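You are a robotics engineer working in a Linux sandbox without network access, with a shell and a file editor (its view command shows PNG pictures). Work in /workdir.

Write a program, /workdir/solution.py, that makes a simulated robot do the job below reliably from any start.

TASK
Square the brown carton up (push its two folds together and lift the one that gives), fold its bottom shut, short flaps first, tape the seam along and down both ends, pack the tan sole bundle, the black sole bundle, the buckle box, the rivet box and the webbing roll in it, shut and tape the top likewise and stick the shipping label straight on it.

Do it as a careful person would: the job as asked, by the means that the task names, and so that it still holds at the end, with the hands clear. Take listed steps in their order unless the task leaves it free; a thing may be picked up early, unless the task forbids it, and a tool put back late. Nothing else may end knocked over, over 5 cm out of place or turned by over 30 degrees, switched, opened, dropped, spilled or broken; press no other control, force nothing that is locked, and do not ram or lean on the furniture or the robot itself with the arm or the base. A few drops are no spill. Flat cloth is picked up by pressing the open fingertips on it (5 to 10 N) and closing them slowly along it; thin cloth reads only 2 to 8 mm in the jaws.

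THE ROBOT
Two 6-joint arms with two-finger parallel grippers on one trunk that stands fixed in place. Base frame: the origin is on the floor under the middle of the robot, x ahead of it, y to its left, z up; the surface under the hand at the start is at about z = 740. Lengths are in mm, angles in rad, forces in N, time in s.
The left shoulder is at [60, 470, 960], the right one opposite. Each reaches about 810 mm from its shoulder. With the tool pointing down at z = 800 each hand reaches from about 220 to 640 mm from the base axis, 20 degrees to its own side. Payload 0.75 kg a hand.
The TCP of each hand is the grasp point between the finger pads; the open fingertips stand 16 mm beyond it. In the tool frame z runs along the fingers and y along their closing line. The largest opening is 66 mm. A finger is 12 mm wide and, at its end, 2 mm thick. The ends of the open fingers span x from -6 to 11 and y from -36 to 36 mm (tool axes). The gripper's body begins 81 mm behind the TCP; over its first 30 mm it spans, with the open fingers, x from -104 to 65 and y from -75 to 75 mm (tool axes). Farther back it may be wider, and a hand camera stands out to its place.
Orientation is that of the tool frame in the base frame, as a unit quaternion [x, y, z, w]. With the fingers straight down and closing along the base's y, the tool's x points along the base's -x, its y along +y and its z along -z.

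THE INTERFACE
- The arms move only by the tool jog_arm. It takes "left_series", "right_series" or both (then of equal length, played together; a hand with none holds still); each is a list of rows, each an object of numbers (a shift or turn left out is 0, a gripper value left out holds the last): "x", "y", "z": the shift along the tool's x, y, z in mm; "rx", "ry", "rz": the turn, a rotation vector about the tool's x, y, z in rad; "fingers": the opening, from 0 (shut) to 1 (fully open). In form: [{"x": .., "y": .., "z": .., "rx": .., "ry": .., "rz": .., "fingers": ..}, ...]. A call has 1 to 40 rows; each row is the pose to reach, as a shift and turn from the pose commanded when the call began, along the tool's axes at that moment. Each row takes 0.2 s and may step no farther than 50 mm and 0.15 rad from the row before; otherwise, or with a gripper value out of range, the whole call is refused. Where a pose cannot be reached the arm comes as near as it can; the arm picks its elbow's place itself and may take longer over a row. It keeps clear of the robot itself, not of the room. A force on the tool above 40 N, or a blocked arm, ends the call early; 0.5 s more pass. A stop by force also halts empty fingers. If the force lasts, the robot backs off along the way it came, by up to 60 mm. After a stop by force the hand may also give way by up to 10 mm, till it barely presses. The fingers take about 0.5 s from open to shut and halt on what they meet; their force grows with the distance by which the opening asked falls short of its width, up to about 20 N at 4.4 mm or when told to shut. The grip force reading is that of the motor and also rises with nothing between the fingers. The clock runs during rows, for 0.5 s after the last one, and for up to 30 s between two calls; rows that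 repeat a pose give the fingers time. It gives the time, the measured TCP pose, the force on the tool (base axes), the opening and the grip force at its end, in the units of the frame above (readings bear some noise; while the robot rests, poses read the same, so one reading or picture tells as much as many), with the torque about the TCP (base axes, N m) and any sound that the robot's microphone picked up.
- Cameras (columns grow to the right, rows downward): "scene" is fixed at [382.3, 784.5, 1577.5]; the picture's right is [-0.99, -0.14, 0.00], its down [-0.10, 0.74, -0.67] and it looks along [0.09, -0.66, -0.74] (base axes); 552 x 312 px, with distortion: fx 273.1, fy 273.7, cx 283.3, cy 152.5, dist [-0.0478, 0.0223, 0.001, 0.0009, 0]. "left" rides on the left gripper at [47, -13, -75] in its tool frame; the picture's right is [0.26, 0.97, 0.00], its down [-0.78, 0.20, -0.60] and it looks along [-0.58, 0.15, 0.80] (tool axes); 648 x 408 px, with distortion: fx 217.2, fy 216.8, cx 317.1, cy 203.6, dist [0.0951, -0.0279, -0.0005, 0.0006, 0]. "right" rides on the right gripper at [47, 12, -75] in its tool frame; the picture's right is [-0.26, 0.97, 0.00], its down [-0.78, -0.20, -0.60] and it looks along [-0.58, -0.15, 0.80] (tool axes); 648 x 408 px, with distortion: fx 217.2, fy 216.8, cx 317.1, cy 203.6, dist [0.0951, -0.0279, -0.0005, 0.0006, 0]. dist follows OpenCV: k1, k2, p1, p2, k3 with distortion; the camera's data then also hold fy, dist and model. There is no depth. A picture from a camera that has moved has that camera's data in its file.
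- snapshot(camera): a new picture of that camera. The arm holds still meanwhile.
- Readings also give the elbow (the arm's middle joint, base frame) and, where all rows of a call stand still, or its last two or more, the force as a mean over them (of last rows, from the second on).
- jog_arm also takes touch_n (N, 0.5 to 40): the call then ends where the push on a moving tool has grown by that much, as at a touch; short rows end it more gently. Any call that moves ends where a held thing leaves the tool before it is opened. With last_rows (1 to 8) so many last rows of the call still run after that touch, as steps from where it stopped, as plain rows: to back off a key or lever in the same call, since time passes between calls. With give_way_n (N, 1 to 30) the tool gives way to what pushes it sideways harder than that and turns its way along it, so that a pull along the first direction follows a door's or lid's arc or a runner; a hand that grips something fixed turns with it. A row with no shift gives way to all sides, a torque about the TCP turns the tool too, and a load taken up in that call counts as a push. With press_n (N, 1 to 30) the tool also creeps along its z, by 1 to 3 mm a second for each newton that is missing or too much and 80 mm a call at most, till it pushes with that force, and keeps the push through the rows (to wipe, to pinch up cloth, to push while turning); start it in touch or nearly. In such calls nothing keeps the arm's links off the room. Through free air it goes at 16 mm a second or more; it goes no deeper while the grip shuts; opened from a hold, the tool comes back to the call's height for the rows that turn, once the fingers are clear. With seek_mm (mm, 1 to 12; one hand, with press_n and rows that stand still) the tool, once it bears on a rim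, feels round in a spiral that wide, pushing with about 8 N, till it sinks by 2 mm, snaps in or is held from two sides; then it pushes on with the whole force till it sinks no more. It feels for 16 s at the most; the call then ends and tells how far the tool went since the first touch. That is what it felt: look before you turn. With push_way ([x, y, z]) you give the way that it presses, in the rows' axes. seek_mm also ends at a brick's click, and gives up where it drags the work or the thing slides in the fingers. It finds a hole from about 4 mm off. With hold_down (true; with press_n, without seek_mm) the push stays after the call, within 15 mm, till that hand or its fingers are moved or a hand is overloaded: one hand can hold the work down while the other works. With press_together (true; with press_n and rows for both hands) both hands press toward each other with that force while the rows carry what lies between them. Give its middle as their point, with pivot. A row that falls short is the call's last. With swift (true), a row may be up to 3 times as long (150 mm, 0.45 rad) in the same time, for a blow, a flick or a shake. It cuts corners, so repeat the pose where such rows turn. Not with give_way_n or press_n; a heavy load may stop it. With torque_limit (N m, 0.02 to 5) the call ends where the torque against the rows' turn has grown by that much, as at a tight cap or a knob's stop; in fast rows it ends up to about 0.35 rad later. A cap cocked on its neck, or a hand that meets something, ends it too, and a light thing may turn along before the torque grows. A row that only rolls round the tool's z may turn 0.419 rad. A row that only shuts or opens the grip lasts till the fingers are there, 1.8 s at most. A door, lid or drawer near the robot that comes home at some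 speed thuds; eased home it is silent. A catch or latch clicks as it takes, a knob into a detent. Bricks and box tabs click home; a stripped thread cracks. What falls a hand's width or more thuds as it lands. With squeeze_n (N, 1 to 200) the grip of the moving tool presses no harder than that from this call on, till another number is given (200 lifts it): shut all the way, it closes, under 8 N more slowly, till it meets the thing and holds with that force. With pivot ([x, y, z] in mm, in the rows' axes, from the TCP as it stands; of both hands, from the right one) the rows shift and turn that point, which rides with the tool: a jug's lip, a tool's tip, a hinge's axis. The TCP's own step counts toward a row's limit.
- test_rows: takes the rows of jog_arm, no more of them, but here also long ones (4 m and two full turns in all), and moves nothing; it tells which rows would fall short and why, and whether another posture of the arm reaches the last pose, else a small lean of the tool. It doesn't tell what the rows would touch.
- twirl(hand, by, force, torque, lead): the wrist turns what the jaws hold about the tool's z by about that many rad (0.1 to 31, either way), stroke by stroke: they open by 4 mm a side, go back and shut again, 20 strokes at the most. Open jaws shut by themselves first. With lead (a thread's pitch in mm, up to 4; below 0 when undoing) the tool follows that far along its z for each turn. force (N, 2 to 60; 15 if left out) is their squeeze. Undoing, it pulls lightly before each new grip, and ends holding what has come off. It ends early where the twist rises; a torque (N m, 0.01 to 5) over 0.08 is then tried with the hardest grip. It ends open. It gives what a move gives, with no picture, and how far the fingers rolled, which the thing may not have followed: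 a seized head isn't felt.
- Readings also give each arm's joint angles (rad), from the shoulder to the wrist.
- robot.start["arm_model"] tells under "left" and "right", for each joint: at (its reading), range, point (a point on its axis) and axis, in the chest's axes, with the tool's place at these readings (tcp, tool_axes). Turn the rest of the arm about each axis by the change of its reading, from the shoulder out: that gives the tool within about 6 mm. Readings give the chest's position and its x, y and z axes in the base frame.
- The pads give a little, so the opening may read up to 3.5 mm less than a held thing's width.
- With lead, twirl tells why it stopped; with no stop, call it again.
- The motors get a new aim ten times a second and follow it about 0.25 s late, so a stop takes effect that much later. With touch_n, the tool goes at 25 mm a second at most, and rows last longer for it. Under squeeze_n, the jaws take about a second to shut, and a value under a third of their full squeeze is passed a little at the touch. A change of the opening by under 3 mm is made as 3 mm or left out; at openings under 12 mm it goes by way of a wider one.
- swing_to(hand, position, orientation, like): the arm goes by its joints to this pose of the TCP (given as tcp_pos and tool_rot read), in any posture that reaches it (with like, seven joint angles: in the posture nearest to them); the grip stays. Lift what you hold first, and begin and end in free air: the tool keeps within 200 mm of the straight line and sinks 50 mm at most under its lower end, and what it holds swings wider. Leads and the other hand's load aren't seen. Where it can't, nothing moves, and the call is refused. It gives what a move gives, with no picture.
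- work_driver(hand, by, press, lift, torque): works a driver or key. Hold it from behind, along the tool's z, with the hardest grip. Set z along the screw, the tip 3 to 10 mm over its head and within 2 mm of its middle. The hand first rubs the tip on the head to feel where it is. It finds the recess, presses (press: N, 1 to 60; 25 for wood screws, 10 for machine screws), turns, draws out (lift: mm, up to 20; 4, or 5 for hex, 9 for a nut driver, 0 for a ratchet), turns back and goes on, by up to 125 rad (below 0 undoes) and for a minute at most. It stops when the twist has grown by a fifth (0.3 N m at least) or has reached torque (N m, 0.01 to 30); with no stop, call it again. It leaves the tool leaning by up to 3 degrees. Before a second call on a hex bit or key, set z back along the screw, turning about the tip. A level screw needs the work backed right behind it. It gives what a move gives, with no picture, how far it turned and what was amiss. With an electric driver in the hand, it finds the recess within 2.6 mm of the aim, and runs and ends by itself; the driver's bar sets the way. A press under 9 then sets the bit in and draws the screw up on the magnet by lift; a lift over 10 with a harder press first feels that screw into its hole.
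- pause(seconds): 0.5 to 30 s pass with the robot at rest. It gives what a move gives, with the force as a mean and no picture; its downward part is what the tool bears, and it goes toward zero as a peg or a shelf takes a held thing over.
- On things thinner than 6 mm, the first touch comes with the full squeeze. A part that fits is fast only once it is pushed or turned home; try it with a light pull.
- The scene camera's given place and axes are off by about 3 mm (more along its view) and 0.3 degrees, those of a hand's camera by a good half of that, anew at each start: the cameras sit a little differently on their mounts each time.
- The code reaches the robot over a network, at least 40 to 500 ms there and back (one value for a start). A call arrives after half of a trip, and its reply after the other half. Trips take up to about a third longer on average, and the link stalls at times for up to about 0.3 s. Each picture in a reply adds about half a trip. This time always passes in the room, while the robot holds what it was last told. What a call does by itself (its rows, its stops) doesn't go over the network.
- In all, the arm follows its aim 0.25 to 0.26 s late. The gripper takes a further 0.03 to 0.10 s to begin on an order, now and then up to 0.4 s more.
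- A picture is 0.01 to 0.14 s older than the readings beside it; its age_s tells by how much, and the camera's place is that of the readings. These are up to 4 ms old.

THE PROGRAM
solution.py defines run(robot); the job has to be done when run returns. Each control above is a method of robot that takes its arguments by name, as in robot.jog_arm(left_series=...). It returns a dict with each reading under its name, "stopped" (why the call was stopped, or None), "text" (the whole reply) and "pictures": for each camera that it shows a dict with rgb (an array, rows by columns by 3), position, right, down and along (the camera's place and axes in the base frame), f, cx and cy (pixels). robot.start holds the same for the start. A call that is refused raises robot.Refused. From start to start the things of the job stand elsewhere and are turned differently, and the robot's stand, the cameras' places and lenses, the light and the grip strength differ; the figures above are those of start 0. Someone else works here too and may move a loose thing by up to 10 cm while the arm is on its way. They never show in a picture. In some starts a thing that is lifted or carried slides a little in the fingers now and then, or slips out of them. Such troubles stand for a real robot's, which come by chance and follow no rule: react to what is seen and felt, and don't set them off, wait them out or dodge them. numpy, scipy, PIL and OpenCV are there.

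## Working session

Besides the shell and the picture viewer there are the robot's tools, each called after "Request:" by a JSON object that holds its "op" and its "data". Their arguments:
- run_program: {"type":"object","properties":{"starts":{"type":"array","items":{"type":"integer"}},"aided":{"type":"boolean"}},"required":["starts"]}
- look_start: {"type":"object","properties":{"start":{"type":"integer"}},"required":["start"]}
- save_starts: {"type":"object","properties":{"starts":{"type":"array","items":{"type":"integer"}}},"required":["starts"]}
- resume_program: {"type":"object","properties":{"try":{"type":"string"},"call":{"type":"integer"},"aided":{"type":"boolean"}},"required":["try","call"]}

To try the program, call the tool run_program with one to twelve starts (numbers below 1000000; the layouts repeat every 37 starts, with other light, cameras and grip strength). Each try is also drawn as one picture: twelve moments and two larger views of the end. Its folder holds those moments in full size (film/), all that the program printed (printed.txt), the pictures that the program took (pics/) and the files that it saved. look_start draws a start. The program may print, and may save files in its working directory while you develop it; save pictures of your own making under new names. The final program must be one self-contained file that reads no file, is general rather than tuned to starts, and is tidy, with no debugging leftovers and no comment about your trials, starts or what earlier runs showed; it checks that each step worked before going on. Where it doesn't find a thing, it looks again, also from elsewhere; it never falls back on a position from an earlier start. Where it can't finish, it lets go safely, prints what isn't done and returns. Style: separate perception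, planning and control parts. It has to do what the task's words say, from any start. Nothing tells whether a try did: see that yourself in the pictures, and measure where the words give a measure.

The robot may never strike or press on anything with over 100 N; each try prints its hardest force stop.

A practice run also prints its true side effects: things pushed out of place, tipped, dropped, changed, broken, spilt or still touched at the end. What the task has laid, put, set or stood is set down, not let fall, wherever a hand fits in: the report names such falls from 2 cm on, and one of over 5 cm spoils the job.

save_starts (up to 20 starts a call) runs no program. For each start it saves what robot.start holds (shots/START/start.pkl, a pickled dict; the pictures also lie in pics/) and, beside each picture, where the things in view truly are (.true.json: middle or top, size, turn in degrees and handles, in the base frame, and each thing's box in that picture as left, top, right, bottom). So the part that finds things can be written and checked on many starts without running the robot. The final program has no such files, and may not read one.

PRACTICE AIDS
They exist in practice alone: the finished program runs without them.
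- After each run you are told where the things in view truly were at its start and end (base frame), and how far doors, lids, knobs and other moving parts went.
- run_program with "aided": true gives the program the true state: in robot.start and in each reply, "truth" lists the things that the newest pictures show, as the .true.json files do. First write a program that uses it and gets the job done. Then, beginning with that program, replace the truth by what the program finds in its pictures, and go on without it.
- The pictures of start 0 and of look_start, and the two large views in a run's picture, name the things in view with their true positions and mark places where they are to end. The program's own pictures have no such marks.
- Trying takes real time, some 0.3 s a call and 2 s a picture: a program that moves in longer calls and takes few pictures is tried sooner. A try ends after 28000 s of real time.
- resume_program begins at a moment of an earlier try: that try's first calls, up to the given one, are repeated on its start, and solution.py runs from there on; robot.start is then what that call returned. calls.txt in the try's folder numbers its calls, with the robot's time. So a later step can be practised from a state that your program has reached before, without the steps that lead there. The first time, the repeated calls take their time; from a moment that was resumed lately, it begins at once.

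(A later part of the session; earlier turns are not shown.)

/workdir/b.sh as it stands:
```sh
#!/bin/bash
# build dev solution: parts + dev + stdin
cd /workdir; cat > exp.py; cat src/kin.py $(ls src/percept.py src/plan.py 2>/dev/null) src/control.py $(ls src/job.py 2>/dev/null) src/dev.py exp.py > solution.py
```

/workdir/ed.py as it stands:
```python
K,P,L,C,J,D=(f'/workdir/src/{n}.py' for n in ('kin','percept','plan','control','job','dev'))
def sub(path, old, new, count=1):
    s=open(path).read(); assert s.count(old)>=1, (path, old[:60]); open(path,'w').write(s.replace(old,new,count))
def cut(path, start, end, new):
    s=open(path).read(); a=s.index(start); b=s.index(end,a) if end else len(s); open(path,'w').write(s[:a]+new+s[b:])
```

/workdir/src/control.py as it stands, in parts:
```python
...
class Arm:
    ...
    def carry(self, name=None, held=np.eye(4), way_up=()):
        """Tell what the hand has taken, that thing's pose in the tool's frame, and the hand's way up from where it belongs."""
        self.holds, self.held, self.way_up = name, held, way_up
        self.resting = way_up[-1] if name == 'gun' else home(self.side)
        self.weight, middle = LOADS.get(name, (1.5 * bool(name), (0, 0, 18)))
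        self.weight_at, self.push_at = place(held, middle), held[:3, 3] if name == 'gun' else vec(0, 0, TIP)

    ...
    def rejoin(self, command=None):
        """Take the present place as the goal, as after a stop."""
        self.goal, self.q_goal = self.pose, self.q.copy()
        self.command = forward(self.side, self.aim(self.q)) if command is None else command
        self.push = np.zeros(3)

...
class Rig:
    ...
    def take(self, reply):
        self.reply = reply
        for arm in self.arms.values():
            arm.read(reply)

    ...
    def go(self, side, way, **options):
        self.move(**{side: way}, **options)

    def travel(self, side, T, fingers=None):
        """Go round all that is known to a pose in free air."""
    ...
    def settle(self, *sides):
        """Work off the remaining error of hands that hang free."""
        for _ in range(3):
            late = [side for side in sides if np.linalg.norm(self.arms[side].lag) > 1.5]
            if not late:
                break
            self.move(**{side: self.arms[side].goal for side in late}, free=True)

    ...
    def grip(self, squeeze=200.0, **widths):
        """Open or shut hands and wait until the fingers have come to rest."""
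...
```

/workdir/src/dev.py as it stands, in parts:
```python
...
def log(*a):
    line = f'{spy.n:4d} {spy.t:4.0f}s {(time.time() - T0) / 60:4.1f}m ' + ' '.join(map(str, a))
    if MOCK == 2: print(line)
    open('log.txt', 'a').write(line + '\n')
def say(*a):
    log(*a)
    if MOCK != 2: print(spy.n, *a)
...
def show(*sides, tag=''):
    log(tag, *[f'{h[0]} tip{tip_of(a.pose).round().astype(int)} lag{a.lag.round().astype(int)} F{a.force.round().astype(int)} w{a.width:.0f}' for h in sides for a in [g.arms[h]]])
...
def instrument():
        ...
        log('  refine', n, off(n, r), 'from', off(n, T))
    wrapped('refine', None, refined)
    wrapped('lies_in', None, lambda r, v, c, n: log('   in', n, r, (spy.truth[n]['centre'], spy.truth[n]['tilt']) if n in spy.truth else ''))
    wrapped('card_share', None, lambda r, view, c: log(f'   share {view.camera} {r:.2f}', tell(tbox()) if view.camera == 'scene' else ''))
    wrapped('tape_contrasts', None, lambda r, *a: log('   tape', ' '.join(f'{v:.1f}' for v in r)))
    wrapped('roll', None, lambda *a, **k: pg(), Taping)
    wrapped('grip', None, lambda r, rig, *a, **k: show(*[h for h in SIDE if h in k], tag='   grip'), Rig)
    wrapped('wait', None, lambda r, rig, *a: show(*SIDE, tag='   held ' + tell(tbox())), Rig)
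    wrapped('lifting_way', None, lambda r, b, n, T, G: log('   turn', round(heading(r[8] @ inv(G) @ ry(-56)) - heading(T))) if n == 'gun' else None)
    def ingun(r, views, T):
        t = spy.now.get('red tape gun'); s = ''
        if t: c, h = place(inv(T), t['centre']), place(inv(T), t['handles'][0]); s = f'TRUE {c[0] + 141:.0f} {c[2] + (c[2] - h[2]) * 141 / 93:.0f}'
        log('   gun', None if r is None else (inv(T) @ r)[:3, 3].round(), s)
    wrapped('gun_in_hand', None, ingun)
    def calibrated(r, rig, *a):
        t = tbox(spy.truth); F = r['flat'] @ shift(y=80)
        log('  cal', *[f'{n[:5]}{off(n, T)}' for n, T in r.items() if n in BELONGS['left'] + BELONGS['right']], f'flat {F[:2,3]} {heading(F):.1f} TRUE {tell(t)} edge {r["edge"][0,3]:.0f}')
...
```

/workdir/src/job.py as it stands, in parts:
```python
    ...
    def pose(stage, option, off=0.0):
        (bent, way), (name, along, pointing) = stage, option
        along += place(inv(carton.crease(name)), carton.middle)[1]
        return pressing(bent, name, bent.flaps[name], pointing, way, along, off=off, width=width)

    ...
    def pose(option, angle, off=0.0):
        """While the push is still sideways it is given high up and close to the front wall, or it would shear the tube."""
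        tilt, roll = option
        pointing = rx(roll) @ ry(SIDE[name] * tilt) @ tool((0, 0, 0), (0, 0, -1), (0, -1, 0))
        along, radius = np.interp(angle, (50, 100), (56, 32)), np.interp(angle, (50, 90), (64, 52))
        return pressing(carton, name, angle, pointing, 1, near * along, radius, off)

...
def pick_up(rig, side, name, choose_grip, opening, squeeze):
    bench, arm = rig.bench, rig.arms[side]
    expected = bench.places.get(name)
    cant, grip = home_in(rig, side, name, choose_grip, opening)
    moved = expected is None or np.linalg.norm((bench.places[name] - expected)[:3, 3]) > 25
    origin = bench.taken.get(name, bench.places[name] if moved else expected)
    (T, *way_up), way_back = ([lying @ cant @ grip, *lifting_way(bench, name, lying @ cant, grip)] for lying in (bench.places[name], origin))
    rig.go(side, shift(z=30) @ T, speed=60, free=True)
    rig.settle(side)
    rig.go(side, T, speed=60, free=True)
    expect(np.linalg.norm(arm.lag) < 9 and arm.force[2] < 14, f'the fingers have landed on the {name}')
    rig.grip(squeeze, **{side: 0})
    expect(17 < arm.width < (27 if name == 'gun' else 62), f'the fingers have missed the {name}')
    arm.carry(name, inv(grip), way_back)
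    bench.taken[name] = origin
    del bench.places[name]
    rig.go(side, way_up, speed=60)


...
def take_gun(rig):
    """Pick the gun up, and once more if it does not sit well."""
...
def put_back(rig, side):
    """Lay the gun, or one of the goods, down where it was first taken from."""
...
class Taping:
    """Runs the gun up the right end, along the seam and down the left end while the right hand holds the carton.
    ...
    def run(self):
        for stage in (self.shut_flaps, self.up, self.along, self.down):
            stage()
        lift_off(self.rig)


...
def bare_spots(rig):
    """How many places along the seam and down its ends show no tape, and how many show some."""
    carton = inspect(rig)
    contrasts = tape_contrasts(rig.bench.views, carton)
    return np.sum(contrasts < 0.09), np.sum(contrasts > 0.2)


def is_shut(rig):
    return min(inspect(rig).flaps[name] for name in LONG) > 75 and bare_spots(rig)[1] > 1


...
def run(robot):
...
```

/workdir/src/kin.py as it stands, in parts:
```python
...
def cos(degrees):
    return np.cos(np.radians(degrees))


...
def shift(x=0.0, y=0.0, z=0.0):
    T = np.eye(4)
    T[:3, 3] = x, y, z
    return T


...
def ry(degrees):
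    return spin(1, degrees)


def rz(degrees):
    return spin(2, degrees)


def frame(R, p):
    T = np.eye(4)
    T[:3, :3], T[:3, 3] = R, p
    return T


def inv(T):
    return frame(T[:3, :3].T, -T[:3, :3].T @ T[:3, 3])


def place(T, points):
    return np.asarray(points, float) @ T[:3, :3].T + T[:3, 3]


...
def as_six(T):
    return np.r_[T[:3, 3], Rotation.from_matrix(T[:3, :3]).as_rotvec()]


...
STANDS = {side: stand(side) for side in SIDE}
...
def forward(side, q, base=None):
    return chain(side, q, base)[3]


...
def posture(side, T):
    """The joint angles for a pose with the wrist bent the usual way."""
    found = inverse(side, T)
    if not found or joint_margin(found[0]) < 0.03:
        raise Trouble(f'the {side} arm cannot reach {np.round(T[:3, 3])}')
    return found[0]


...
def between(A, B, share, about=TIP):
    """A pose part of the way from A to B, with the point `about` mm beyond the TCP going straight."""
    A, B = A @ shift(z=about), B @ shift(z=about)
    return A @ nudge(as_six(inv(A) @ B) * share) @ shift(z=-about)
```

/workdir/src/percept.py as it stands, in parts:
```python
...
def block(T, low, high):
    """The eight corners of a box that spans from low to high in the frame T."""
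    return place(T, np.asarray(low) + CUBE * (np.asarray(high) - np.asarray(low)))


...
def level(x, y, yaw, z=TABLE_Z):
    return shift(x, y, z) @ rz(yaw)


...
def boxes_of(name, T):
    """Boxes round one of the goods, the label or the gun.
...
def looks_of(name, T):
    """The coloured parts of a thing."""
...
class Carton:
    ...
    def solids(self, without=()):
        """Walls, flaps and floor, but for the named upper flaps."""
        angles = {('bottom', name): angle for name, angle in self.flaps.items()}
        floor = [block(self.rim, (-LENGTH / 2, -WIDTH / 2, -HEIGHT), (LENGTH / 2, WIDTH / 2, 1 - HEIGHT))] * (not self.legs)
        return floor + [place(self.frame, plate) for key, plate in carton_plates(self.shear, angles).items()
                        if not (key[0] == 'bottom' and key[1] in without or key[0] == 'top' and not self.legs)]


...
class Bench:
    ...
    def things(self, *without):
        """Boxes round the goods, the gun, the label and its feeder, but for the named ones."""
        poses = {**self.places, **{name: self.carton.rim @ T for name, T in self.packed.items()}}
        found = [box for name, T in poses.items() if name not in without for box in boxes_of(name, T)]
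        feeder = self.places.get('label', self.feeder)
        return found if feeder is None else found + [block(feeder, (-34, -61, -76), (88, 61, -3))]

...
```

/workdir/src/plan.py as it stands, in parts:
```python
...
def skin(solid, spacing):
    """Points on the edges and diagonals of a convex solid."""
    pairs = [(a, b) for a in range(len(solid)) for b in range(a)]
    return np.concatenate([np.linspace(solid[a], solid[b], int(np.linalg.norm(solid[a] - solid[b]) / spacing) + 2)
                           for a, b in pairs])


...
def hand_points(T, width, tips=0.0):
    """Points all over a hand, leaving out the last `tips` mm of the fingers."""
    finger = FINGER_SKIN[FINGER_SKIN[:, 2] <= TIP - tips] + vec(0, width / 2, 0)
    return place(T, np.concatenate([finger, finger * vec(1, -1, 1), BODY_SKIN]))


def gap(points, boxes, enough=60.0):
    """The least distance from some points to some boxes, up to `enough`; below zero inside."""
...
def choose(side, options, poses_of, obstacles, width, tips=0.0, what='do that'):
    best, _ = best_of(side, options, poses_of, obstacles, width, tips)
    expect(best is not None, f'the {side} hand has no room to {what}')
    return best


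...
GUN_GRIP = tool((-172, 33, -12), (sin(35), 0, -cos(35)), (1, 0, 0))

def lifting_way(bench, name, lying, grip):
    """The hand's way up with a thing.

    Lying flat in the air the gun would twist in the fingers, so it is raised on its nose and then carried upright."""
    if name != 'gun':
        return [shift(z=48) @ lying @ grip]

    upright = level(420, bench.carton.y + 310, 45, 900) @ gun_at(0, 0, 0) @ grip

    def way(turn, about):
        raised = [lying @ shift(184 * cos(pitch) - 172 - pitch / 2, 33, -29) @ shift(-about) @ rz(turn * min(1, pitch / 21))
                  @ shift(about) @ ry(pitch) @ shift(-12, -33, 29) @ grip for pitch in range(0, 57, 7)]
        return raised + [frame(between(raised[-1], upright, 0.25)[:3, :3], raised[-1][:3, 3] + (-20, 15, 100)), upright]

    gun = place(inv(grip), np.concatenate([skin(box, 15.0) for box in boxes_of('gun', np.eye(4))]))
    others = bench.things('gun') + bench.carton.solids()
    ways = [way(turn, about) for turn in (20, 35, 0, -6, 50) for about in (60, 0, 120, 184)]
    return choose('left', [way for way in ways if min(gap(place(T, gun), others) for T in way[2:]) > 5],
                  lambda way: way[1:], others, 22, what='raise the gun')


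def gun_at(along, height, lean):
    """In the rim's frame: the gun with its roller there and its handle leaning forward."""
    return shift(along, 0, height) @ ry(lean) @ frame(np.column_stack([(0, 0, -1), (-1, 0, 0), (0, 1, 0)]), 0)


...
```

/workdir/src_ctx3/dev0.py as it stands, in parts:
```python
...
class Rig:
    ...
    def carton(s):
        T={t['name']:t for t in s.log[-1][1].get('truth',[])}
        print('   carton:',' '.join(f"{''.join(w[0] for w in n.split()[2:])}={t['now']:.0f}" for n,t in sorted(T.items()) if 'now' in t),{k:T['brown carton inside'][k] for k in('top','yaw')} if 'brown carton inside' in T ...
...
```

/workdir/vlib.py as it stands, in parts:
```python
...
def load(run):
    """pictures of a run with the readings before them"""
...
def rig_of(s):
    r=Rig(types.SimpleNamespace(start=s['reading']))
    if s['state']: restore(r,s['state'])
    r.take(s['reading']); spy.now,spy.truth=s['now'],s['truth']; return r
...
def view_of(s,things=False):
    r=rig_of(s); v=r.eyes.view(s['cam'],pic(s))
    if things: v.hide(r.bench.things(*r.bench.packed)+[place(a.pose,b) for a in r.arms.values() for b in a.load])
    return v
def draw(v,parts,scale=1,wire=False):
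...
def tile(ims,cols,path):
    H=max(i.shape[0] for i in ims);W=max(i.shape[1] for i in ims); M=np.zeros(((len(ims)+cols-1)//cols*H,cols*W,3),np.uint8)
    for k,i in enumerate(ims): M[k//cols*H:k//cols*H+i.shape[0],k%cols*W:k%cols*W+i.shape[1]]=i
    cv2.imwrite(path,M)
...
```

```bash
cd /workdir && for s in 408 422 442; do echo == $s; grep -E "TROUBLE|   gun |INHAND gun|> put_back|> pick_up left|   tape |> recover|MOVED|^.{16,20}== " runs/098_start$s/log.txt | cut -c1-170; done
```

```text
== 408
   0    0s  0.0m == 0 finding the things
  32   64s  1.2m == 1 squaring the carton up
  93  193s  3.4m == 2 folding the bottom shut
 185  374s  7.0m == 3 taping the bottom
 204  416s  7.6m > pick_up left gun
 215  446s  8.0m    INHAND gun [ 0. -2. -1.] tilt 85 w 21.7
 218  451s  8.2m    gun [ 1. -0.  1.] TRUE -0 1
 253  534s 10.0m    INHAND gun [ 5.  1. -1.] tilt 90 w 22.5
 254  535s 10.1m > put_back left
 268  571s 10.6m    tape 0.9 0.9 0.8 0.8 0.8 0.8 0.8 0.8 0.8 0.8 0.8 0.8 0.8 0.3 0.2
 268  571s 10.6m    tape 0.9 0.9 0.8 0.8 0.8 0.8 0.8 0.8 0.8 0.8 0.8 0.8 0.8 0.3 0.2
 268  571s 10.6m == 4 turning the carton over
 290  620s 11.5m == 5 opening the top wide
 310  662s 12.1m == 6 packing the tan sole bundle
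 332  699s 12.7m    MOVED tan sole bundle [-1.  4. -6.] [366.0, 14.0, 767.0] -85.0 0
 334  700s 12.7m == 7 packing the black sole bundle
 355  734s 13.3m    MOVED black sole bundle [ 0. -1. -7.] [377.0, -96.0, 767.0] -85.0 0
 357  736s 13.3m == 8 packing the buckle box
 380  770s 13.9m    MOVED buckle box [ -3.   0. -16.] [410.0, -40.0, 762.0] -84.0 0
 382  772s 14.0m == 9 packing the rivet box
 405  807s 14.6m    MOVED rivet box [ -2.  -1. -12.] [332.0, -48.0, 760.0] -86.0 0
 407  809s 14.6m == 10 packing the webbing roll
 419  828s 14.9m TROUBLE a move was stopped: stopped in row 4 (right hand): the held thing left the tool; the commanded pose is now the measured one ['pack', 'pick_up', '
 419  828s 14.9m > recover
 462  895s 16.0m    MOVED webbing roll [ 1.  0. -4.] [394.0, -41.0, 792.0] -82.0 0
 464  897s 16.1m == 11 shutting the top
 583 1133s 22.3m == 12 taping the top
 602 1174s 23.0m > pick_up left gun
 613 1203s 23.4m    INHAND gun [ 0. -3. -1.] tilt 84 w 21.7
 616 1208s 23.6m    gun [-3.  0.  1.] TRUE -0 2
 652 1291s 26.2m    INHAND gun [4. 1. 1.] tilt 91 w 22.3
 652 1291s 26.3m > put_back left
 667 1328s 26.9m    tape 0.8 0.8 0.8 0.8 0.8 0.8 0.8 0.8 0.8 0.8 0.8 0.8 0.8 0.3 0.3
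 667 1328s 26.9m    tape 0.8 0.8 0.8 0.8 0.8 0.8 0.8 0.8 0.8 0.8 0.8 0.8 0.8 0.3 0.3
 667 1328s 26.9m == 13 sticking the label on
 675 1350s 27.2m    MOVED shipping label [0. 0. 5.] [525.0, 460.0, 829.0] -90.0 5
 686 1382s 27.9m    MOVED shipping label [-2. -3. -6.] [349.0, 2.0, 851.0] -41.0 5
 687 1384s 28.0m    MOVED shipping label [-1.  0. -5.] [348.0, 2.0, 846.0] -41.0 2
 702 1432s 29.4m    MOVED shipping label [-3. -6.  0.] [343.0, -7.0, 845.0] -36.0 0
== 422
   0    0s  0.0m == 0 finding the things
  32   52s  1.1m == 1 squaring the carton up
 141  225s  4.2m == 2 folding the bottom shut
 232  381s  7.6m == 3 taping the bottom
 249  414s  8.2m > pick_up left gun
 259  439s  8.6m    INHAND gun [-1. -4.  2.] tilt 89 w 21.8
 262  443s  8.7m    gun [  1.   0. -12.] TRUE -0 -11
 264  448s  8.9m    gun [  1.  -0. -14.] TRUE -0 -11
 299  522s 10.5m    INHAND gun [ 7. -2.  2.] tilt 91 w 21.8
 301  524s 10.6m > put_back left
 315  558s 11.2m    tape 0.8 0.8 0.6 0.6 0.6 0.7 0.7 0.6 0.6 0.6 0.6 0.6 0.6 0.3 0.2
 315  558s 11.2m    tape 0.8 0.8 0.6 0.6 0.6 0.7 0.7 0.6 0.6 0.6 0.6 0.6 0.6 0.3 0.2
 315  558s 11.2m == 4 turning the carton over
 337  600s 11.9m == 5 opening the top wide
 356  636s 12.5m == 6 packing the tan sole bundle
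 365  650s 12.7m    MOVED tan sole bundle [ 1. -4.  0.] [353.0, -255.0, 768.0] -78.0 0
 377  665s 13.0m    MOVED tan sole bundle [ 0.  4. -7.] [370.0, 10.0, 767.0] -87.0 0
 379  667s 13.0m == 7 packing the black sole bundle
 401  696s 13.6m    MOVED black sole bundle [ 1. -1. -8.] [382.0, -102.0, 766.0] -86.0 0
 403  697s 13.6m == 8 packing the buckle box
 425  726s 14.2m    MOVED buckle box [ 0. -2. -6.] [412.0, -49.0, 762.0] -86.0 0
 427  727s 14.3m == 9 packing the rivet box
 448  754s 14.8m    MOVED rivet box [ -3.   0. -11.] [337.0, -52.0, 760.0] -86.0 0
 450  756s 14.8m == 10 packing the webbing roll
 456  764s 14.9m    MOVED webbing roll [-10.  39.   1.] [506.0, -340.0, 762.0] -83.0 0
 457  764s 15.0m    MOVED webbing roll [-4. 19.  0.] [502.0, -321.0, 762.0] -89.0 0
 478  790s 15.4m    MOVED webbing roll [ 0.  0. -7.] [395.0, -47.0, 792.0] -83.0 0
 480  791s 15.5m == 11 shutting the top
 599  998s 21.3m == 12 taping the top
 617 1032s 21.9m > pick_up left gun
 627 1057s 22.3m    INHAND gun [ 0. -3. -1.] tilt 84 w 21.8
 630 1062s 22.5m    gun [1. 0. 1.] TRUE -0 2
 668 1138s 25.2m > put_back left
 682 1171s 25.7m    tape 0.6 0.6 0.7 0.7 0.7 0.7 0.7 0.7 0.7 0.7 0.7 0.7 0.7 0.3 0.2
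 682 1171s 25.7m    tape 0.6 0.6 0.7 0.7 0.7 0.7 0.7 0.7 0.7 0.7 0.7 0.7 0.7 0.3 0.2
 682 1171s 25.7m == 13 sticking the label on
 689 1189s 26.0m    MOVED shipping label [0. 0. 5.] [495.0, 457.0, 829.0] -91.0 6
 701 1218s 26.7m    MOVED shipping label [-3. -1. -4.] [348.0, 9.0, 852.0] -43.0 6
 702 1220s 26.7m    MOVED shipping label [ 0.  0. -7.] [348.0, 9.0, 845.0] -43.0 0
== 442
   0    0s  0.0m == 0 finding the things
  32   56s  1.1m == 1 squaring the carton up
 124  208s  3.7m == 2 folding the bottom shut
 214  367s  7.0m == 3 taping the bottom
 233  402s  7.5m > pick_up left gun
 243  428s  8.0m    INHAND gun [-4. -1.  6.] tilt 89 w 21.8
 246  432s  8.1m    gun [  1.  -0. -12.] TRUE 1 -14
 248  437s  8.3m    gun [ -0.   0. -17.] TRUE 0 -14
 257  461s  8.8m    INHAND gun [-0. -5. -2.] tilt 88 w 21.8
 277  503s  9.8m    INHAND gun [ 3. -3.  6.] tilt 91 w 21.8
 286  519s 10.1m > put_back left
 290  532s 10.4m    INHAND gun [5. 5. 2.] tilt 16 w 21.8
 302  556s 10.7m    tape 0.9 1.0 0.5 0.6 0.7 0.7 0.7 0.7 0.7 0.7 0.5 0.0 0.7 0.3 0.2
 302  556s 10.7m    tape 0.9 1.0 0.5 0.6 0.7 0.7 0.7 0.7 0.7 0.7 0.5 0.0 0.7 0.3 0.2
 302  556s 10.7m > pick_up left gun
 313  582s 11.1m    INHAND gun [-5. -1.  5.] tilt 88 w 21.8
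 314  583s 11.2m    INHAND gun [ 1. -2.  9.] tilt 92 w 21.8
 316  586s 11.3m    gun [ 6. -0. -8.] TRUE 6 -12
 326  608s 11.7m    INHAND gun [ 2. -4.  4.] tilt 92 w 21.8
 345  648s 12.6m    INHAND gun [ 7. -3. 13.] tilt 91 w 21.8
 352  661s 13.0m    INHAND gun [9. 3. 7.] tilt 91 w 24.4
 354  664s 13.0m > put_back left
 355  667s 13.1m    INHAND gun [ 5. -2.  9.] tilt 92 w 21.8
 358  677s 13.3m    INHAND gun [6. 7. 5.] tilt 16 w 21.8
 369  698s 13.6m    tape 0.9 0.9 0.5 0.6 0.7 0.7 0.7 0.7 0.7 0.7 0.7 0.7 0.7 0.3 0.2
 369  698s 13.6m    tape 0.9 0.9 0.5 0.6 0.7 0.7 0.7 0.7 0.7 0.7 0.7 0.7 0.7 0.3 0.2
 369  698s 13.6m == 4 turning the carton over
 391  744s 14.5m == 5 opening the top wide
 431  811s 15.6m == 6 packing the tan sole bundle
 451  841s 16.2m    MOVED tan sole bundle [ -1.   4. -10.] [388.0, 10.0, 767.0] -92.0 0
 453  842s 16.2m == 7 packing the black sole bundle
 475  872s 16.8m    MOVED black sole bundle [ 1. -2. -9.] [391.0, -104.0, 766.0] -92.0 1
 477  874s 16.8m == 8 packing the buckle box
 500  904s 17.5m    MOVED buckle box [ -2.   0. -12.] [424.0, -50.0, 762.0] -91.0 0
 502  906s 17.5m == 9 packing the rivet box
 525  936s 18.1m    MOVED rivet box [-2.  0. -7.] [347.0, -49.0, 760.0] -90.0 0
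 527  938s 18.1m == 10 packing the webbing roll
 552  971s 18.7m    MOVED webbing roll [ 1.  0. -7.] [407.0, -50.0, 792.0] -89.0 0
 554  973s 18.7m == 11 shutting the top
 677 1194s 24.5m == 12 taping the top
 696 1230s 25.2m > pick_up left gun
 706 1256s 25.6m    INHAND gun [-6. -1.  5.] tilt 86 w 21.8
 709 1261s 25.8m    gun [-1.  0. -7.] TRUE -1 -10
 718 1284s 26.5m    INHAND gun [-4. -4.  2.] tilt 90 w 21.8
 738 1325s 27.9m    INHAND gun [ 0. -3. 10.] tilt 91 w 21.8
 747 1340s 28.4m > put_back left
 751 1354s 28.7m    INHAND gun [2. 6. 3.] tilt 9 w 21.8
 762 1375s 29.0m    tape 0.8 0.8 0.5 0.6 0.6 0.7 0.7 0.7 0.7 0.7 0.7 0.7 0.7 0.3 0.2
 762 1375s 29.0m    tape 0.8 0.8 0.5 0.6 0.6 0.7 0.7 0.7 0.7 0.7 0.7 0.7 0.7 0.3 0.2
 762 1375s 29.0m == 13 sticking the label on
 771 1395s 29.3m    MOVED shipping label [ 1. -1.  6.] [526.0, 359.0, 830.0] -90.0 6
 781 1423s 30.0m    MOVED shipping label [-3. -2. -6.] [357.0, -13.0, 851.0] -44.0 4
 782 1424s 30.1m    MOVED shipping label [ 0.  0. -6.] [357.0, -13.0, 845.0] -44.0 0
```

```bash
cd /workdir && sed -n 590,606p runs/097_start408/calls.txt | cut -c1-100; ls runs/098_start408/mark_60*; ./b.sh <<'E'
AID=False
RESUME=('098_start408','602')
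def main():
    g.take(spy.start)
    for a in g.arms.values(): a.rejoin(); a.adrift=True
    arm=g.arms['left']; T=g.bench.places['gun']
    way=[T@GUN_GRIP,*lifting_way(g.bench,'gun',T,GUN_GRIP)]
    g.bench.taken['gun']=g.bench.places.pop('gun')
    arm.carry('gun',inv(GUN_GRIP),way)
    take_gun(g); say('gun taken')
    Taping(g).run(); put_back(g,'left'); say(is_shut(g), bare_spots(g))
E
```

```text
590 1148.9 s snapshot
591 1157.4 s jog_arm
592 1158.4 s jog_arm
593 1158.7 s snapshot
594 1160.7 s jog_arm
595 1161.0 s snapshot
596 1162.9 s jog_arm
597 1164.3 s jog_arm
598 1165.8 s jog_arm
599 1167.0 s jog_arm
600 1176.0 s jog_arm
601 1177.6 s jog_arm
602 1181.2 s jog_arm
603 1181.5 s snapshot
604 1184.3 s jog_arm
605 1184.7 s snapshot
606 1187.0 s jog_arm
runs/098_start408/mark_602.pkl
```

Request:
{"op": "resume_program", "data": {"try": "097_start408", "call": 600, "aided": true}}

```text
start 408: the program ran to its end; ended at 1205 s after 11 calls; force stops 1, the hardest at 55 N; side effects: none; picture: runs/099_start408/film.png
truly, at the start (base frame, mm): tan sole bundle middle [405.0, -250.0, 768.0], turned -87.0 degrees; brown carton inside top [395.0, 100.0, 823.0], turned -90.0 degrees; black sole bundle middle [405.0, -340.0, 768.0], turned -87.0 degrees; buckle box middle [560.0, -242.0, 767.0], turned -94.0 degrees; rivet box middle [560.0, -320.0, 765.0], turned -94.0 degrees; webbing roll middle [545.0, -403.0, 761.0], turned -90.0 degrees; shipping label middle [525.0, 460.0, 824.0], turned -90.0 degrees; brown carton left bottom flap middle [353.0, 130.0, 748.0], turned to 0.0 degrees (shut 90.0, open 0.0); brown carton front bottom flap middle [349.0, 100.0, 742.0], turned to 0.0 degrees (shut 90.0, open 0.0); brown carton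 left wall middle [440.0, 130.0, 748.0], turned to 2.0 degrees (shut 90.0, open 0.0); brown carton back bottom flap middle [349.0, -60.0, 751.0], turned to 0.0 degrees (shut 90.0, open 0.0); brown carton right bottom flap middle [353.0, -90.0, 745.0], turned to -0.0 degrees (shut 90.0, open 0.0); brown carton left top flap middle [527.0, 130.0, 748.0], turned to 0.0 degrees (shut 90.0, open 0.0); brown carton back wall middle [440.0, -60.0, 751.0], turned to 178.0 degrees (shut 90.0, open 0.0); sample board middle [470.0, -325.0, 744.0], turned -90.0 degrees; brown carton front top flap middle [531.0, 100.0, 742.0], turned to 0.0 degrees (shut 90.0, open 0.0)
truly, at the end (base frame, mm): brown carton middle [442.0, -80.0, 792.0], turned -135.0 degrees; tan sole bundle middle [424.0, 22.0, 766.0], turned -134.0 degrees; brown carton inside top [384.0, -23.0, 748.0], turned -135.0 degrees; buckle box middle [406.0, -53.0, 761.0], turned -135.0 degrees; rivet box middle [354.0, 6.0, 760.0], turned -133.0 degrees; shipping label middle [525.0, 460.0, 824.0], turned -90.0 degrees; red tape gun middle [438.0, 184.0, 776.0], turned 34.0 degrees; tape and label board middle [460.0, 385.0, 744.0], turned -90.0 degrees; brown carton back top flap middle [347.0, 11.0, 869.0], turned to 50.5 degrees (shut 90.0, open 0.0); brown carton left wall middle [462.0, 56.0, 792.0], turned to 89.0 degrees (shut 90.0, open 0.0); brown carton left top flap middle [434.0, 27.0, 841.0], turned to 87.9 degrees (shut 90.0, open 0.0); brown carton front top flap middle [420.0, -58.0, 869.0], turned to 50.5 degrees (shut 90.0, open 0.0); label feeder middle [551.0, 460.0, 786.0], turned -90.0 degrees; brown carton back wall middle [324.0, 33.0, 793.0], turned to 91.0 degrees (shut 90.0, open 0.0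); brown carton right top flap middle [333.0, -74.0, 841.0], turned to 87.9 degrees (shut 90.0, open 0.0); brown carton left bottom flap middle [434.0, 27.0, 746.0], turned to 89.7 degrees (shut 90.0, open 0.0)
truly, parts that move: brown carton left bottom flap turns from 90 (shut) to 0 (open) degrees: 0 at the start, -1.5 to 135.6 on the way, 89.7 at the end; brown carton front bottom flap turns from 90 (shut) to 0 (open) degrees: 0 at the start, -0.6 to 90.3 on the way, 89.9 at the end; brown carton left wall turns from 90 (shut) to 0 (open) degrees: 2 at the start, 2 to 135 on the way, 89 at the end; brown carton back bottom flap turns from 90 (shut) to 0 (open) degrees: 0 at the start, -5.9 to 90.3 on the way, 89.9 at the end; brown carton right bottom flap turns from 90 (shut) to 0 (open) degrees: -0 at the start, -0 to 139.8 on the way, 89.7 at the end; brown carton left top flap turns from 90 (shut) to 0 (open) degrees: 0 at the start, 0 to 135.3 on the way, 87.9 at the end; brown carton back wall turns from 90 (shut) to 0 (open) degrees: 178 at the start, 45 to 178 on the way, 91 at the end; brown carton front top flap turns from 90 (shut) to 0 (open) degrees: 0 at the start, -77.5 to 90.3 on the way, 50.5 at the end
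613 TROUBLE a move was stopped: stopped in row 35 (left hand): the force on the tool passed its limit at 55 N (the readings are from after the stop); the commanded pose is now the measured one
```

```bash
cd /workdir && cut -c1-220 runs/099_start408/log.txt; python3 - <<'E'
from vlib import *
lg=pickle.load(open('/workdir/runs/099_start408/log.pkl','rb'))
for e in lg:
    r=e['reply']; t={x['name']:x for x in r.get('truth',[])}.get('red tape gun')
    if 'left_joint angles' in r and e['state']:
        st=e['state']; STANDS.update(st['stands']); a=st['arms']['left']
        U=forward('left',np.delete(r['left_joint angles'],2)+a['offset'])
        s=''
        if t:
            G=U@inv(GUN_GRIP); s=f"centre {place(inv(G),t['centre']).round()} handle {place(inv(G),t['handles'][0]).round()} abs {t['centre']} tilt {t['tilt']}"
        print(e['n'],e['name'],U[:3,3].round(),r['left_wrist_force'],r['left_grip_width'],s)
E
ls runs/099_start408 runs/099_start408/film
```

```text
 602 1176s 21.7m    turn 20
 603 1177s 21.8m    INHAND gun [-19.  -1.  21.] tilt 84 w 21.6
 605 1181s 21.9m    gun [ -3.   0. -34.] TRUE -4 -26
 607 1186s 22.1m    gun [ -6.   0. -45.] TRUE -3 -25
 607 1186s 22.1m > put_back left
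 613 1205s 22.4m    INHAND gun [-59.  80.  63.] tilt 17 w 0.0
 613 1205s 22.4m    !! stops so far: 1, the hardest at 55 N / stopped in row 35 (left hand): the force on the tool passed its limit at 55 N (the readings are from after the stop); the commanded pose is now the measured o
 613 1205s 22.4m TROUBLE a move was stopped: stopped in row 35 (left hand): the force on the tool passed its limit at 55 N (the readings are from after the stop); the commanded pose is now the measured one
 613 1205s 22.4m end
603 swing_to [ 398.  275. 1070.] [4.7, -1.0, -2.7] 21.6 centre [-145.   51.  -28.] handle [-239.   35.  -29.] abs [396.0, 246.0, 1030.0] tilt 84
604 jog_arm [ 398.  275. 1071.] [4.4, -1.0, -4.0] 21.6 centre [-145.   51.  -28.] handle [-238.   36.  -29.] abs [395.0, 246.0, 1030.0] tilt 84
606 jog_arm [ 397.  275. 1070.] [2.9, 0.2, -4.5] 21.6 centre [-144.   51.  -27.] handle [-238.   35.  -29.] abs [394.0, 246.0, 1029.0] tilt 84
608 swing_to [ 394.  275. 1067.] [-4.1, -0.8, -4.8] 21.6 centre [-144.   51.  -27.] handle [-239.   35.  -29.] abs [391.0, 247.0, 1026.0] tilt 83
609 jog_arm [ 374.  286. 1080.] [3.9, -0.8, -3.1] 21.6 centre [-143.   50.  -27.] handle [-238.   34.  -28.] abs [379.0, 257.0, 1040.0] tilt 82
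610 jog_arm [ 376.  288. 1077.] [-1.7, 0.7, -3.2] 21.6 centre [-144.   51.  -27.] handle [-237.   35.  -29.] abs [381.0, 259.0, 1037.0] tilt 82
611 jog_arm [ 377.  289. 1076.] [-1.9, 1.6, -5.1] 21.6 centre [-144.   51.  -27.] handle [-238.   35.  -28.] abs [381.0, 260.0, 1036.0] tilt 82
612 jog_arm [ 376.  287. 1077.] [-2.0, 2.1, -5.0] 21.6 centre [-144.   50.  -27.] handle [-237.   34.  -28.] abs [381.0, 258.0, 1037.0] tilt 82
613 jog_arm [433. 260. 902.] [-1.0, -0.7, -3.0] 0.0 centre [-159.  -30. -116.] handle [-225.  -84. -157.] abs [435.0, 192.0, 786.0] tilt 17
runs/099_start408:
calls.txt
film
film.png
log.pkl
log.txt
mark_607.pkl
mark_end.pkl
p605_right.png
p607_right.png
pics
printed.txt
solution.py

runs/099_start408/film:
00_0s.png
01_38s.png
02_93s.png
03_132s.png
04_190s.png
05_267s.png
06_418s.png
07_580s.png
08_757s.png
09_887s.png
10_1037s.png
11_1205s.png
```

```bash
cd /workdir && python3 - <<'E'
from vlib import *
np.set_printoptions(precision=1,suppress=True)
m=pickle.load(open('/workdir/runs/099_start408/mark_607.pkl','rb')); st=m['state']; STANDS.update(st['stands'])
a=st['arms']['left']; held=a['held']; print('held vs nominal',as_six(GUN_GRIP@held)*[1,1,1,57,57,57])
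true=inv(GUN_GRIP)@shift(-3,0,-27)
for T in a['way_up'][::-1]:
    G=T@true; P_=np.concatenate(boxes_of('gun',G)); H=hand_points(T,22)
    print(T[:3,3],T[:3,2].round(2),'gun low',P_[:,2].min().round(),'believed',np.concatenate(boxes_of('gun',T@held))[:,2].min().round(),'hand low',H[:,2].min().round(), np.degrees(posture('left',T)).round())
lg=pickle.load(open('/workdir/runs/099_start408/log.pkl','rb')); print(lg[-1]['reply']['text'][:900]); print(st['bench']['taken']['gun'])
im=cv2.imread('/workdir/runs/099_start408/film/11_1205s.png'); print(im.shape)
S=[s for s in load('099_start408') if s['cam']=='right']
ims=[]
for s in S:
    v=view_of(s); r=rig_of(s); arm=r.arms['left']; 
    roll=lambda gun:[block(gun @ shift(-107, 60) @ rz(turn), (-53.5, -9.4, -24), (53.5, 9.4, 24)) for turn in range(0, 180, 20)]
    for G in (arm.pose@held,arm.pose@true):
        ims.append(draw(v,[('orange',roll(G)),looks_of('gun',G)[1]],2)[100:460,380:1020])
tile(ims,2,'/workdir/v/a.png')
E
```

```text
held vs nominal [ -6.4   0.  -44.6   0.    5.8   0. ]
[ 377.1  287.3 1078.5] [ 0.5 -0.5 -0.7] gun low 883.0 believed 888.0 hand low 1060.0 [ 20. -25. 125.  31.  38. -42.]
[ 411.6  319.7 1035.5] [-0.2 -0.4 -0.9] gun low 844.0 believed 840.0 hand low 1015.0 [  12.    7.   90.   23.   90. -123.]
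[438.  293.4 938.6] [-0.2 -0.1 -1. ] gun low 756.0 believed 749.0 hand low 920.0 [  21.   22.   85.   10.   85. -141.]
[438.  285.6 929.9] [-0.1 -0.1 -1. ] gun low 758.0 believed 749.0 hand low 913.0 [  24.   19.   90.    6.   77. -138.]
[437.4 278.3 918.6] [-0. -0. -1.] gun low 760.0 believed 749.0 hand low 902.0 [  27.   17.   95.    1.   69. -133.]
[436.2 271.5 904.7] [ 0.1  0.  -1. ] gun low 762.0 believed 749.0 hand low 888.0 [  30.   16.  100.   -5.   61. -127.]
[434.5 265.3 888.4] [ 0.2  0.1 -1. ] gun low 764.0 believed 749.0 hand low 872.0 [  34.   16.  105.  -13.   53. -119.]
[432.3 259.9 870.1] [ 0.3  0.1 -0.9] gun low 765.0 believed 749.0 hand low 853.0 [  37.   16.  109.  -24.   46. -107.]
[426.1 267.6 850. ] [ 0.4  0.1 -0.9] gun low 767.0 believed 749.0 hand low 833.0 [ 39.  15. 118. -38.  36. -98.]
[420.5 279.  828.4] [ 0.6  0.1 -0.8] gun low 768.0 believed 749.0 hand low 812.0 [ 40.  16. 127. -64.  27. -78.]
[416.2 293.2 805.6] [ 0.7  0.  -0.8] gun low 749.0 believed 749.0 hand low 790.0 [  38.   19.  135. -107.   25.  -40.]
[416.2 293.2 805.6] [ 0.7  0.  -0.8] gun low 749.0 believed 749.0 hand low 790.0 [  38.   19.  135. -107.   25.  -40.]
t: 1205.2
left_tcp_pos: [430.2, 260.2, 902.6]
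left_tool_rot: [0.983, 0.136, 0.123, -0.016]
left_wrist_force: [-1.0, -0.7, -3.0]
left_wrist_torque: [0.02, -0.08, -0.02]
left_grip_width: 0.0
left_gripper_force: 22.3
left_joint angles: [0.604, 0.236, 0.0, 1.827, -0.237, 0.93, -2.135]
left_elbow: [165.1, 397.0, 1238.0]
right_tcp_pos: [393.0, 41.8, 1097.5]
right_tool_rot: [-0.07, 0.79, 0.602, -0.095]
right_wrist_force: [-1.4, -2.1, -1.1]
right_wrist_torque: [0.06, 0.01, -0.06]
right_grip_width: 65.7
right_gripper_force: 0.0
right_joint angles: [0.707, 0.527, 0.0, 1.18, 1.347, 1.091, 0.049]
right_elbow: [213.9, -338.9, 1189.0]
left joints allow a turn about the tool's z of: [0.873, -5.236]
chest position: [-0.0, 0.1, 960.0]
chest axes: [[1.0, 0.0, 0.0], [0.0, 1.0, -0.0001], [0.0, 0.0001, 1.0]]
stops so far: 1, the hardest at 55 N
stopped in row 35 (left hand): the force on the tool passed its 
[[  1.   -0.    0.  594.7]
 [  0.    1.    0.  260.5]
 [  0.    0.    1.  778. ]
 [  0.    0.    0.    1. ]]
(400, 640, 3)
```

View /workdir/v/a.png

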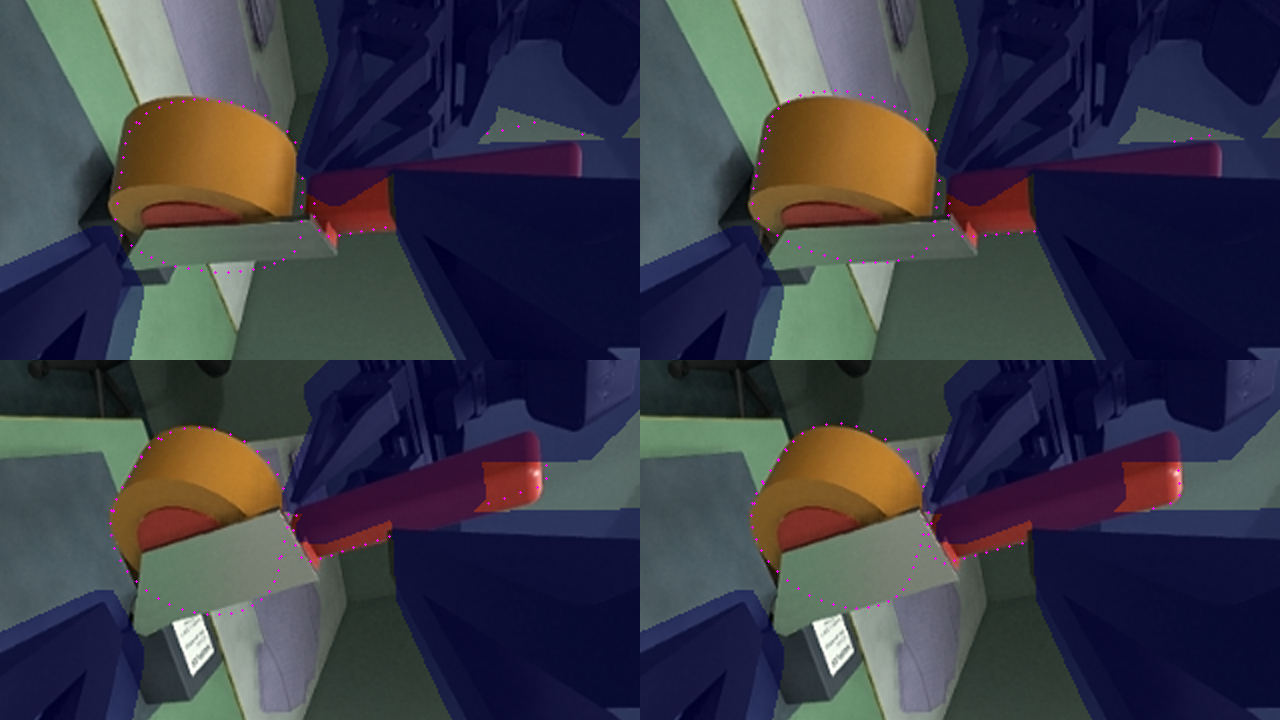

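```bash
cd /workdir && grep -n "BOARD_SIZES =" src/*.py; grep -n "def choose" -B14 -A10 src/plan.py | sed -n 1,75p; python3 - <<'E'
from ed import *
cut(L,'def lifting_way(','def gun_at(','''def lifting_way(bench, name, lying, grip, drag=1.0):
    """The hand's way up with a thing.

    Lying flat in the air the gun would twist in the fingers, so it is raised on its nose and then carried upright.
    A way that is also to lead down must not drag the nose, for pushed along the board it may jam."""
    if name != 'gun':
        return [shift(z=48) @ lying @ grip]

    upright = level(420, bench.carton.y + 310, 45, 900) @ gun_at(0, 0, 0) @ grip

    def way(turn, about):
        raised = [lying @ shift(12 + drag * (184 * (cos(pitch) - 1) - pitch / 2), 33, -29) @ shift(-about) @ rz(turn * min(1, pitch / 21))
                  @ shift(about) @ ry(pitch) @ shift(-12, -33, 29) @ grip for pitch in range(0, 57, 7)]
        return raised + [frame(between(raised[-1], upright, 0.25)[:3, :3], raised[-1][:3, 3] + (-20, 15, 100)), upright]

    gun = place(inv(grip), np.concatenate([skin(box, 15.0) for box in boxes_of('gun', np.eye(4))]))
    others = bench.things('gun') + bench.carton.solids()
    ways = [way(turn, about) for turn in (20, 35, 0, -6, 50) for about in (60, 0, 120, 184)]
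    return choose('left', [way for way in ways if min(gap(place(T, gun), others) for T in way[2:]) > 5],
                  lambda way: way[1:], others, 22, what='raise the gun')


''')
sub(J,'''    (T, *way_up), way_back = ([lying @ cant @ grip, *lifting_way(bench, name, lying @ cant, grip)] for lying in (bench.places[name], origin))
''','''    (T, *way_up), way_back = ([lying @ cant @ grip, *lifting_way(bench, name, lying @ cant, grip, drag)]
                              for lying, drag in ((bench.places[name], 1), (origin, 0)))
''')
sub(D,"lambda r, b, n, T, G: log(","lambda r, b, n, T, G, *a: log(")
E
./b.sh <<'E'
AID=False
RESUME=('098_start408','602')
def main():
    g.take(spy.start)
    for a in g.arms.values(): a.rejoin(); a.adrift=True
    arm=g.arms['left']; T=g.bench.places['gun']
    way=[T@GUN_GRIP,*lifting_way(g.bench,'gun',T,GUN_GRIP,0)]
    g.bench.taken['gun']=g.bench.places.pop('gun')
    arm.carry('gun',inv(GUN_GRIP),way)
    def pb(rig,side):
        T, *way_up = arm.way_up
        rig.travel(side, way_up[-1]); rig.settle(side)
        for W in [*way_up[:0:-1], shift(z=8) @ T]:
            rig.go(side, W, speed=60); t=spy.now.get('red tape gun'); show('left',tag=str(t and (t['centre'],t['yaw'],t['tilt'])))
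        rig.go(side, shift(z=-3) @ T, speed=20)
        rig.bench.places[arm.holds] = rig.bench.taken.pop(arm.holds)
        arm.carry(); rig.go(side, T, rows=2); rig.grip(**{side: min(66, arm.width + 24)}); rig.go(side, shift(z=50) @ T, speed=80)
    globals()['put_back']=pb
    take_gun(g); say('gun taken')
    Taping(g).run(); put_back(g,'left'); say(is_shut(g), bare_spots(g))
E
```

```text
src/percept.py:338:BOARD_SIZES = {'right': (300.0, 240.0), 'left': (340.0, 280.0)}
59-
60-
61-def best_of(side, options, poses_of, obstacles, width, tips=0.0):
62-    """The first option whose poses are comfortable, or else the most comfortable one, and its comfort."""
63-    best, most = None, 0.0
64-    for option in options:
65-        comfort = ease(side, poses_of(option), obstacles, width, tips, most)
66-        if comfort > most:
67-            best, most = option, comfort
68-        if most >= 1:
69-            break
70-    return best, most
71-
72-
73:def choose(side, options, poses_of, obstacles, width, tips=0.0, what='do that'):
74-    best, _ = best_of(side, options, poses_of, obstacles, width, tips)
75-    expect(best is not None, f'the {side} hand has no room to {what}')
76-    return best
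77-
78-
79:def choose_hand(options, poses_of, obstacles, width, what):
80-    """The hand that is more comfortable with one of its options, and that option."""
81-    found = {side: best_of(side, options[side], poses_of, obstacles, width) for side in options}
82-    side = max(found, key=lambda side: found[side][1])
83-    expect(found[side][0] is not None, f'neither hand has room to {what}')
84-    return side, found[side][0]
85-
86-
87-def best_pair(shares, poses_of, obstacles, widths, tips=0.0):
88-    """An option for each hand such that they also keep clear of each other, and their comfort.
89-
90-    Each of `shares` gives both hands a list of options; `obstacles` is a list of boxes for each pose."""
91-    best, most = None, 0.0
92-    for options, first in ((options, first) for options in shares for first in SIDE):
93-        one, comfort = best_of(first, options[first], poses_of, obstacles, widths[first], tips)
94-        if comfort > most:
95-            both = [boxes + hand_boxes(T, widths[first] + 16) for boxes, T in zip(obstacles, poses_of(one))]
96-            two, other = best_of(OTHER[first], options[OTHER[first]], poses_of, both, widths[OTHER[first]], tips)
97-            if min(comfort, other) > most:
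98-                best, most = {first: one, OTHER[first]: two}, min(comfort, other)
99-        if most >= 0.9:
100-            break
101-    return best, most
102-
103-
104:def choose_both(shares, poses_of, obstacles, widths, tips=0.0, what='do that'):
105-    best, _ = best_pair(shares, poses_of, obstacles, widths, tips)
106-    expect(best is not None, f'the hands have no room to {what}')
107-    return best
108-
109-
110-FOREARM_SKIN = thinned(skin(block(np.eye(4), (-32, -48, 0), (32, 48, FOREARM + 30)), 20.0), 25.0)
111-
112-
113-def home(side):
114-    """A pose high above the hand's own board, out of the other one's way."""
```

Request:
{"op": "resume_program", "data": {"try": "097_start408", "call": 600, "aided": true}}

```text
start 408: the program ran to its end; ended at 1379 s after 101 calls; force stops 0; side effects: none; picture: runs/100_start408/film.png
truly, at the start (base frame, mm): tan sole bundle middle [405.0, -250.0, 768.0], turned -87.0 degrees; brown carton inside top [395.0, 100.0, 823.0], turned -90.0 degrees; black sole bundle middle [405.0, -340.0, 768.0], turned -87.0 degrees; buckle box middle [560.0, -242.0, 767.0], turned -94.0 degrees; rivet box middle [560.0, -320.0, 765.0], turned -94.0 degrees; webbing roll middle [545.0, -403.0, 761.0], turned -90.0 degrees; shipping label middle [525.0, 460.0, 824.0], turned -90.0 degrees; brown carton left bottom flap middle [353.0, 130.0, 748.0], turned to 0.0 degrees (shut 90.0, open 0.0); brown carton front bottom flap middle [349.0, 100.0, 742.0], turned to 0.0 degrees (shut 90.0, open 0.0); brown carton left wall middle [440.0, 130.0, 748.0], turned to 2.0 degrees (shut 90.0, open 0.0); brown carton back bottom flap middle [349.0, -60.0, 751.0], turned to 0.0 degrees (shut 90.0,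 open 0.0); brown carton right bottom flap middle [353.0, -90.0, 745.0], turned to -0.0 degrees (shut 90.0, open 0.0); brown carton left top flap middle [527.0, 130.0, 748.0], turned to 0.0 degrees (shut 90.0, open 0.0); brown carton back wall middle [440.0, -60.0, 751.0], turned to 178.0 degrees (shut 90.0, open 0.0); sample board middle [470.0, -325.0, 744.0], turned -90.0 degrees; brown carton front top flap middle [531.0, 100.0, 742.0], turned to 0.0 degrees (shut 90.0, open 0.0)
truly, at the end (base frame, mm): brown carton middle [441.0, -78.0, 792.0], turned -134.0 degrees; shipping label middle [525.0, 460.0, 824.0], turned -90.0 degrees; red tape gun middle [455.0, 311.0, 778.0], turned 0.0 degrees; brown carton right top flap middle [332.0, -73.0, 839.0], turned to 90.0 degrees (shut 90.0, open 0.0); brown carton right wall middle [304.0, -102.0, 792.0], turned to 89.0 degrees (shut 90.0, open 0.0); brown carton left top flap middle [432.0, 29.0, 839.0], turned to 90.0 degrees (shut 90.0, open 0.0); brown carton left wall middle [460.0, 58.0, 792.0], turned to 89.0 degrees (shut 90.0, open 0.0); sample board middle [470.0, -325.0, 744.0], turned -90.0 degrees; brown carton back top flap middle [351.0, 6.0, 843.0], turned to 90.2 degrees (shut 90.0, open 0.0); brown carton front top flap middle [412.0, -50.0, 843.0], turned to 90.3 degrees (shut 90.0, open 0.0); tape and label board middle [460.0, 385.0, 744.0], turned -90.0 degrees; brown carton back wall middle [322.0, 34.0, 792.0], turned to 91.0 degrees (shut 90.0, open 0.0); label feeder middle [551.0, 460.0, 786.0], turned -90.0 degrees
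truly, parts that move: brown carton left bottom flap turns from 90 (shut) to 0 (open) degrees: 0 at the start, 0 to 89.7 on the way, 89.7 at the end; brown carton front bottom flap turns from 90 (shut) to 0 (open) degrees: 0 at the start, 0 to 0 on the way, 0 at the end; brown carton left wall turns from 90 (shut) to 0 (open) degrees: 2 at the start, 2 to 89 on the way, 89 at the end; brown carton back bottom flap turns from 90 (shut) to 0 (open) degrees: 0 at the start, 0 to 90 on the way, 90 at the end; brown carton right bottom flap turns from 90 (shut) to 0 (open) degrees: -0 at the start, -0 to 89.7 on the way, 89.7 at the end; brown carton left top flap turns from 90 (shut) to 0 (open) degrees: 0 at the start, 0 to 90 on the way, 90 at the end; brown carton back wall turns from 90 (shut) to 0 (open) degrees: 178 at the start, 91 to 178 on the way, 91 at the end; brown carton front top flap turns from 90 (shut) to 0 (open) degrees: 0 at the start, 0 to 90.3 on the way, 90.3 at the end
641 gun taken
703 True (np.int64(0), np.int64(15))
```

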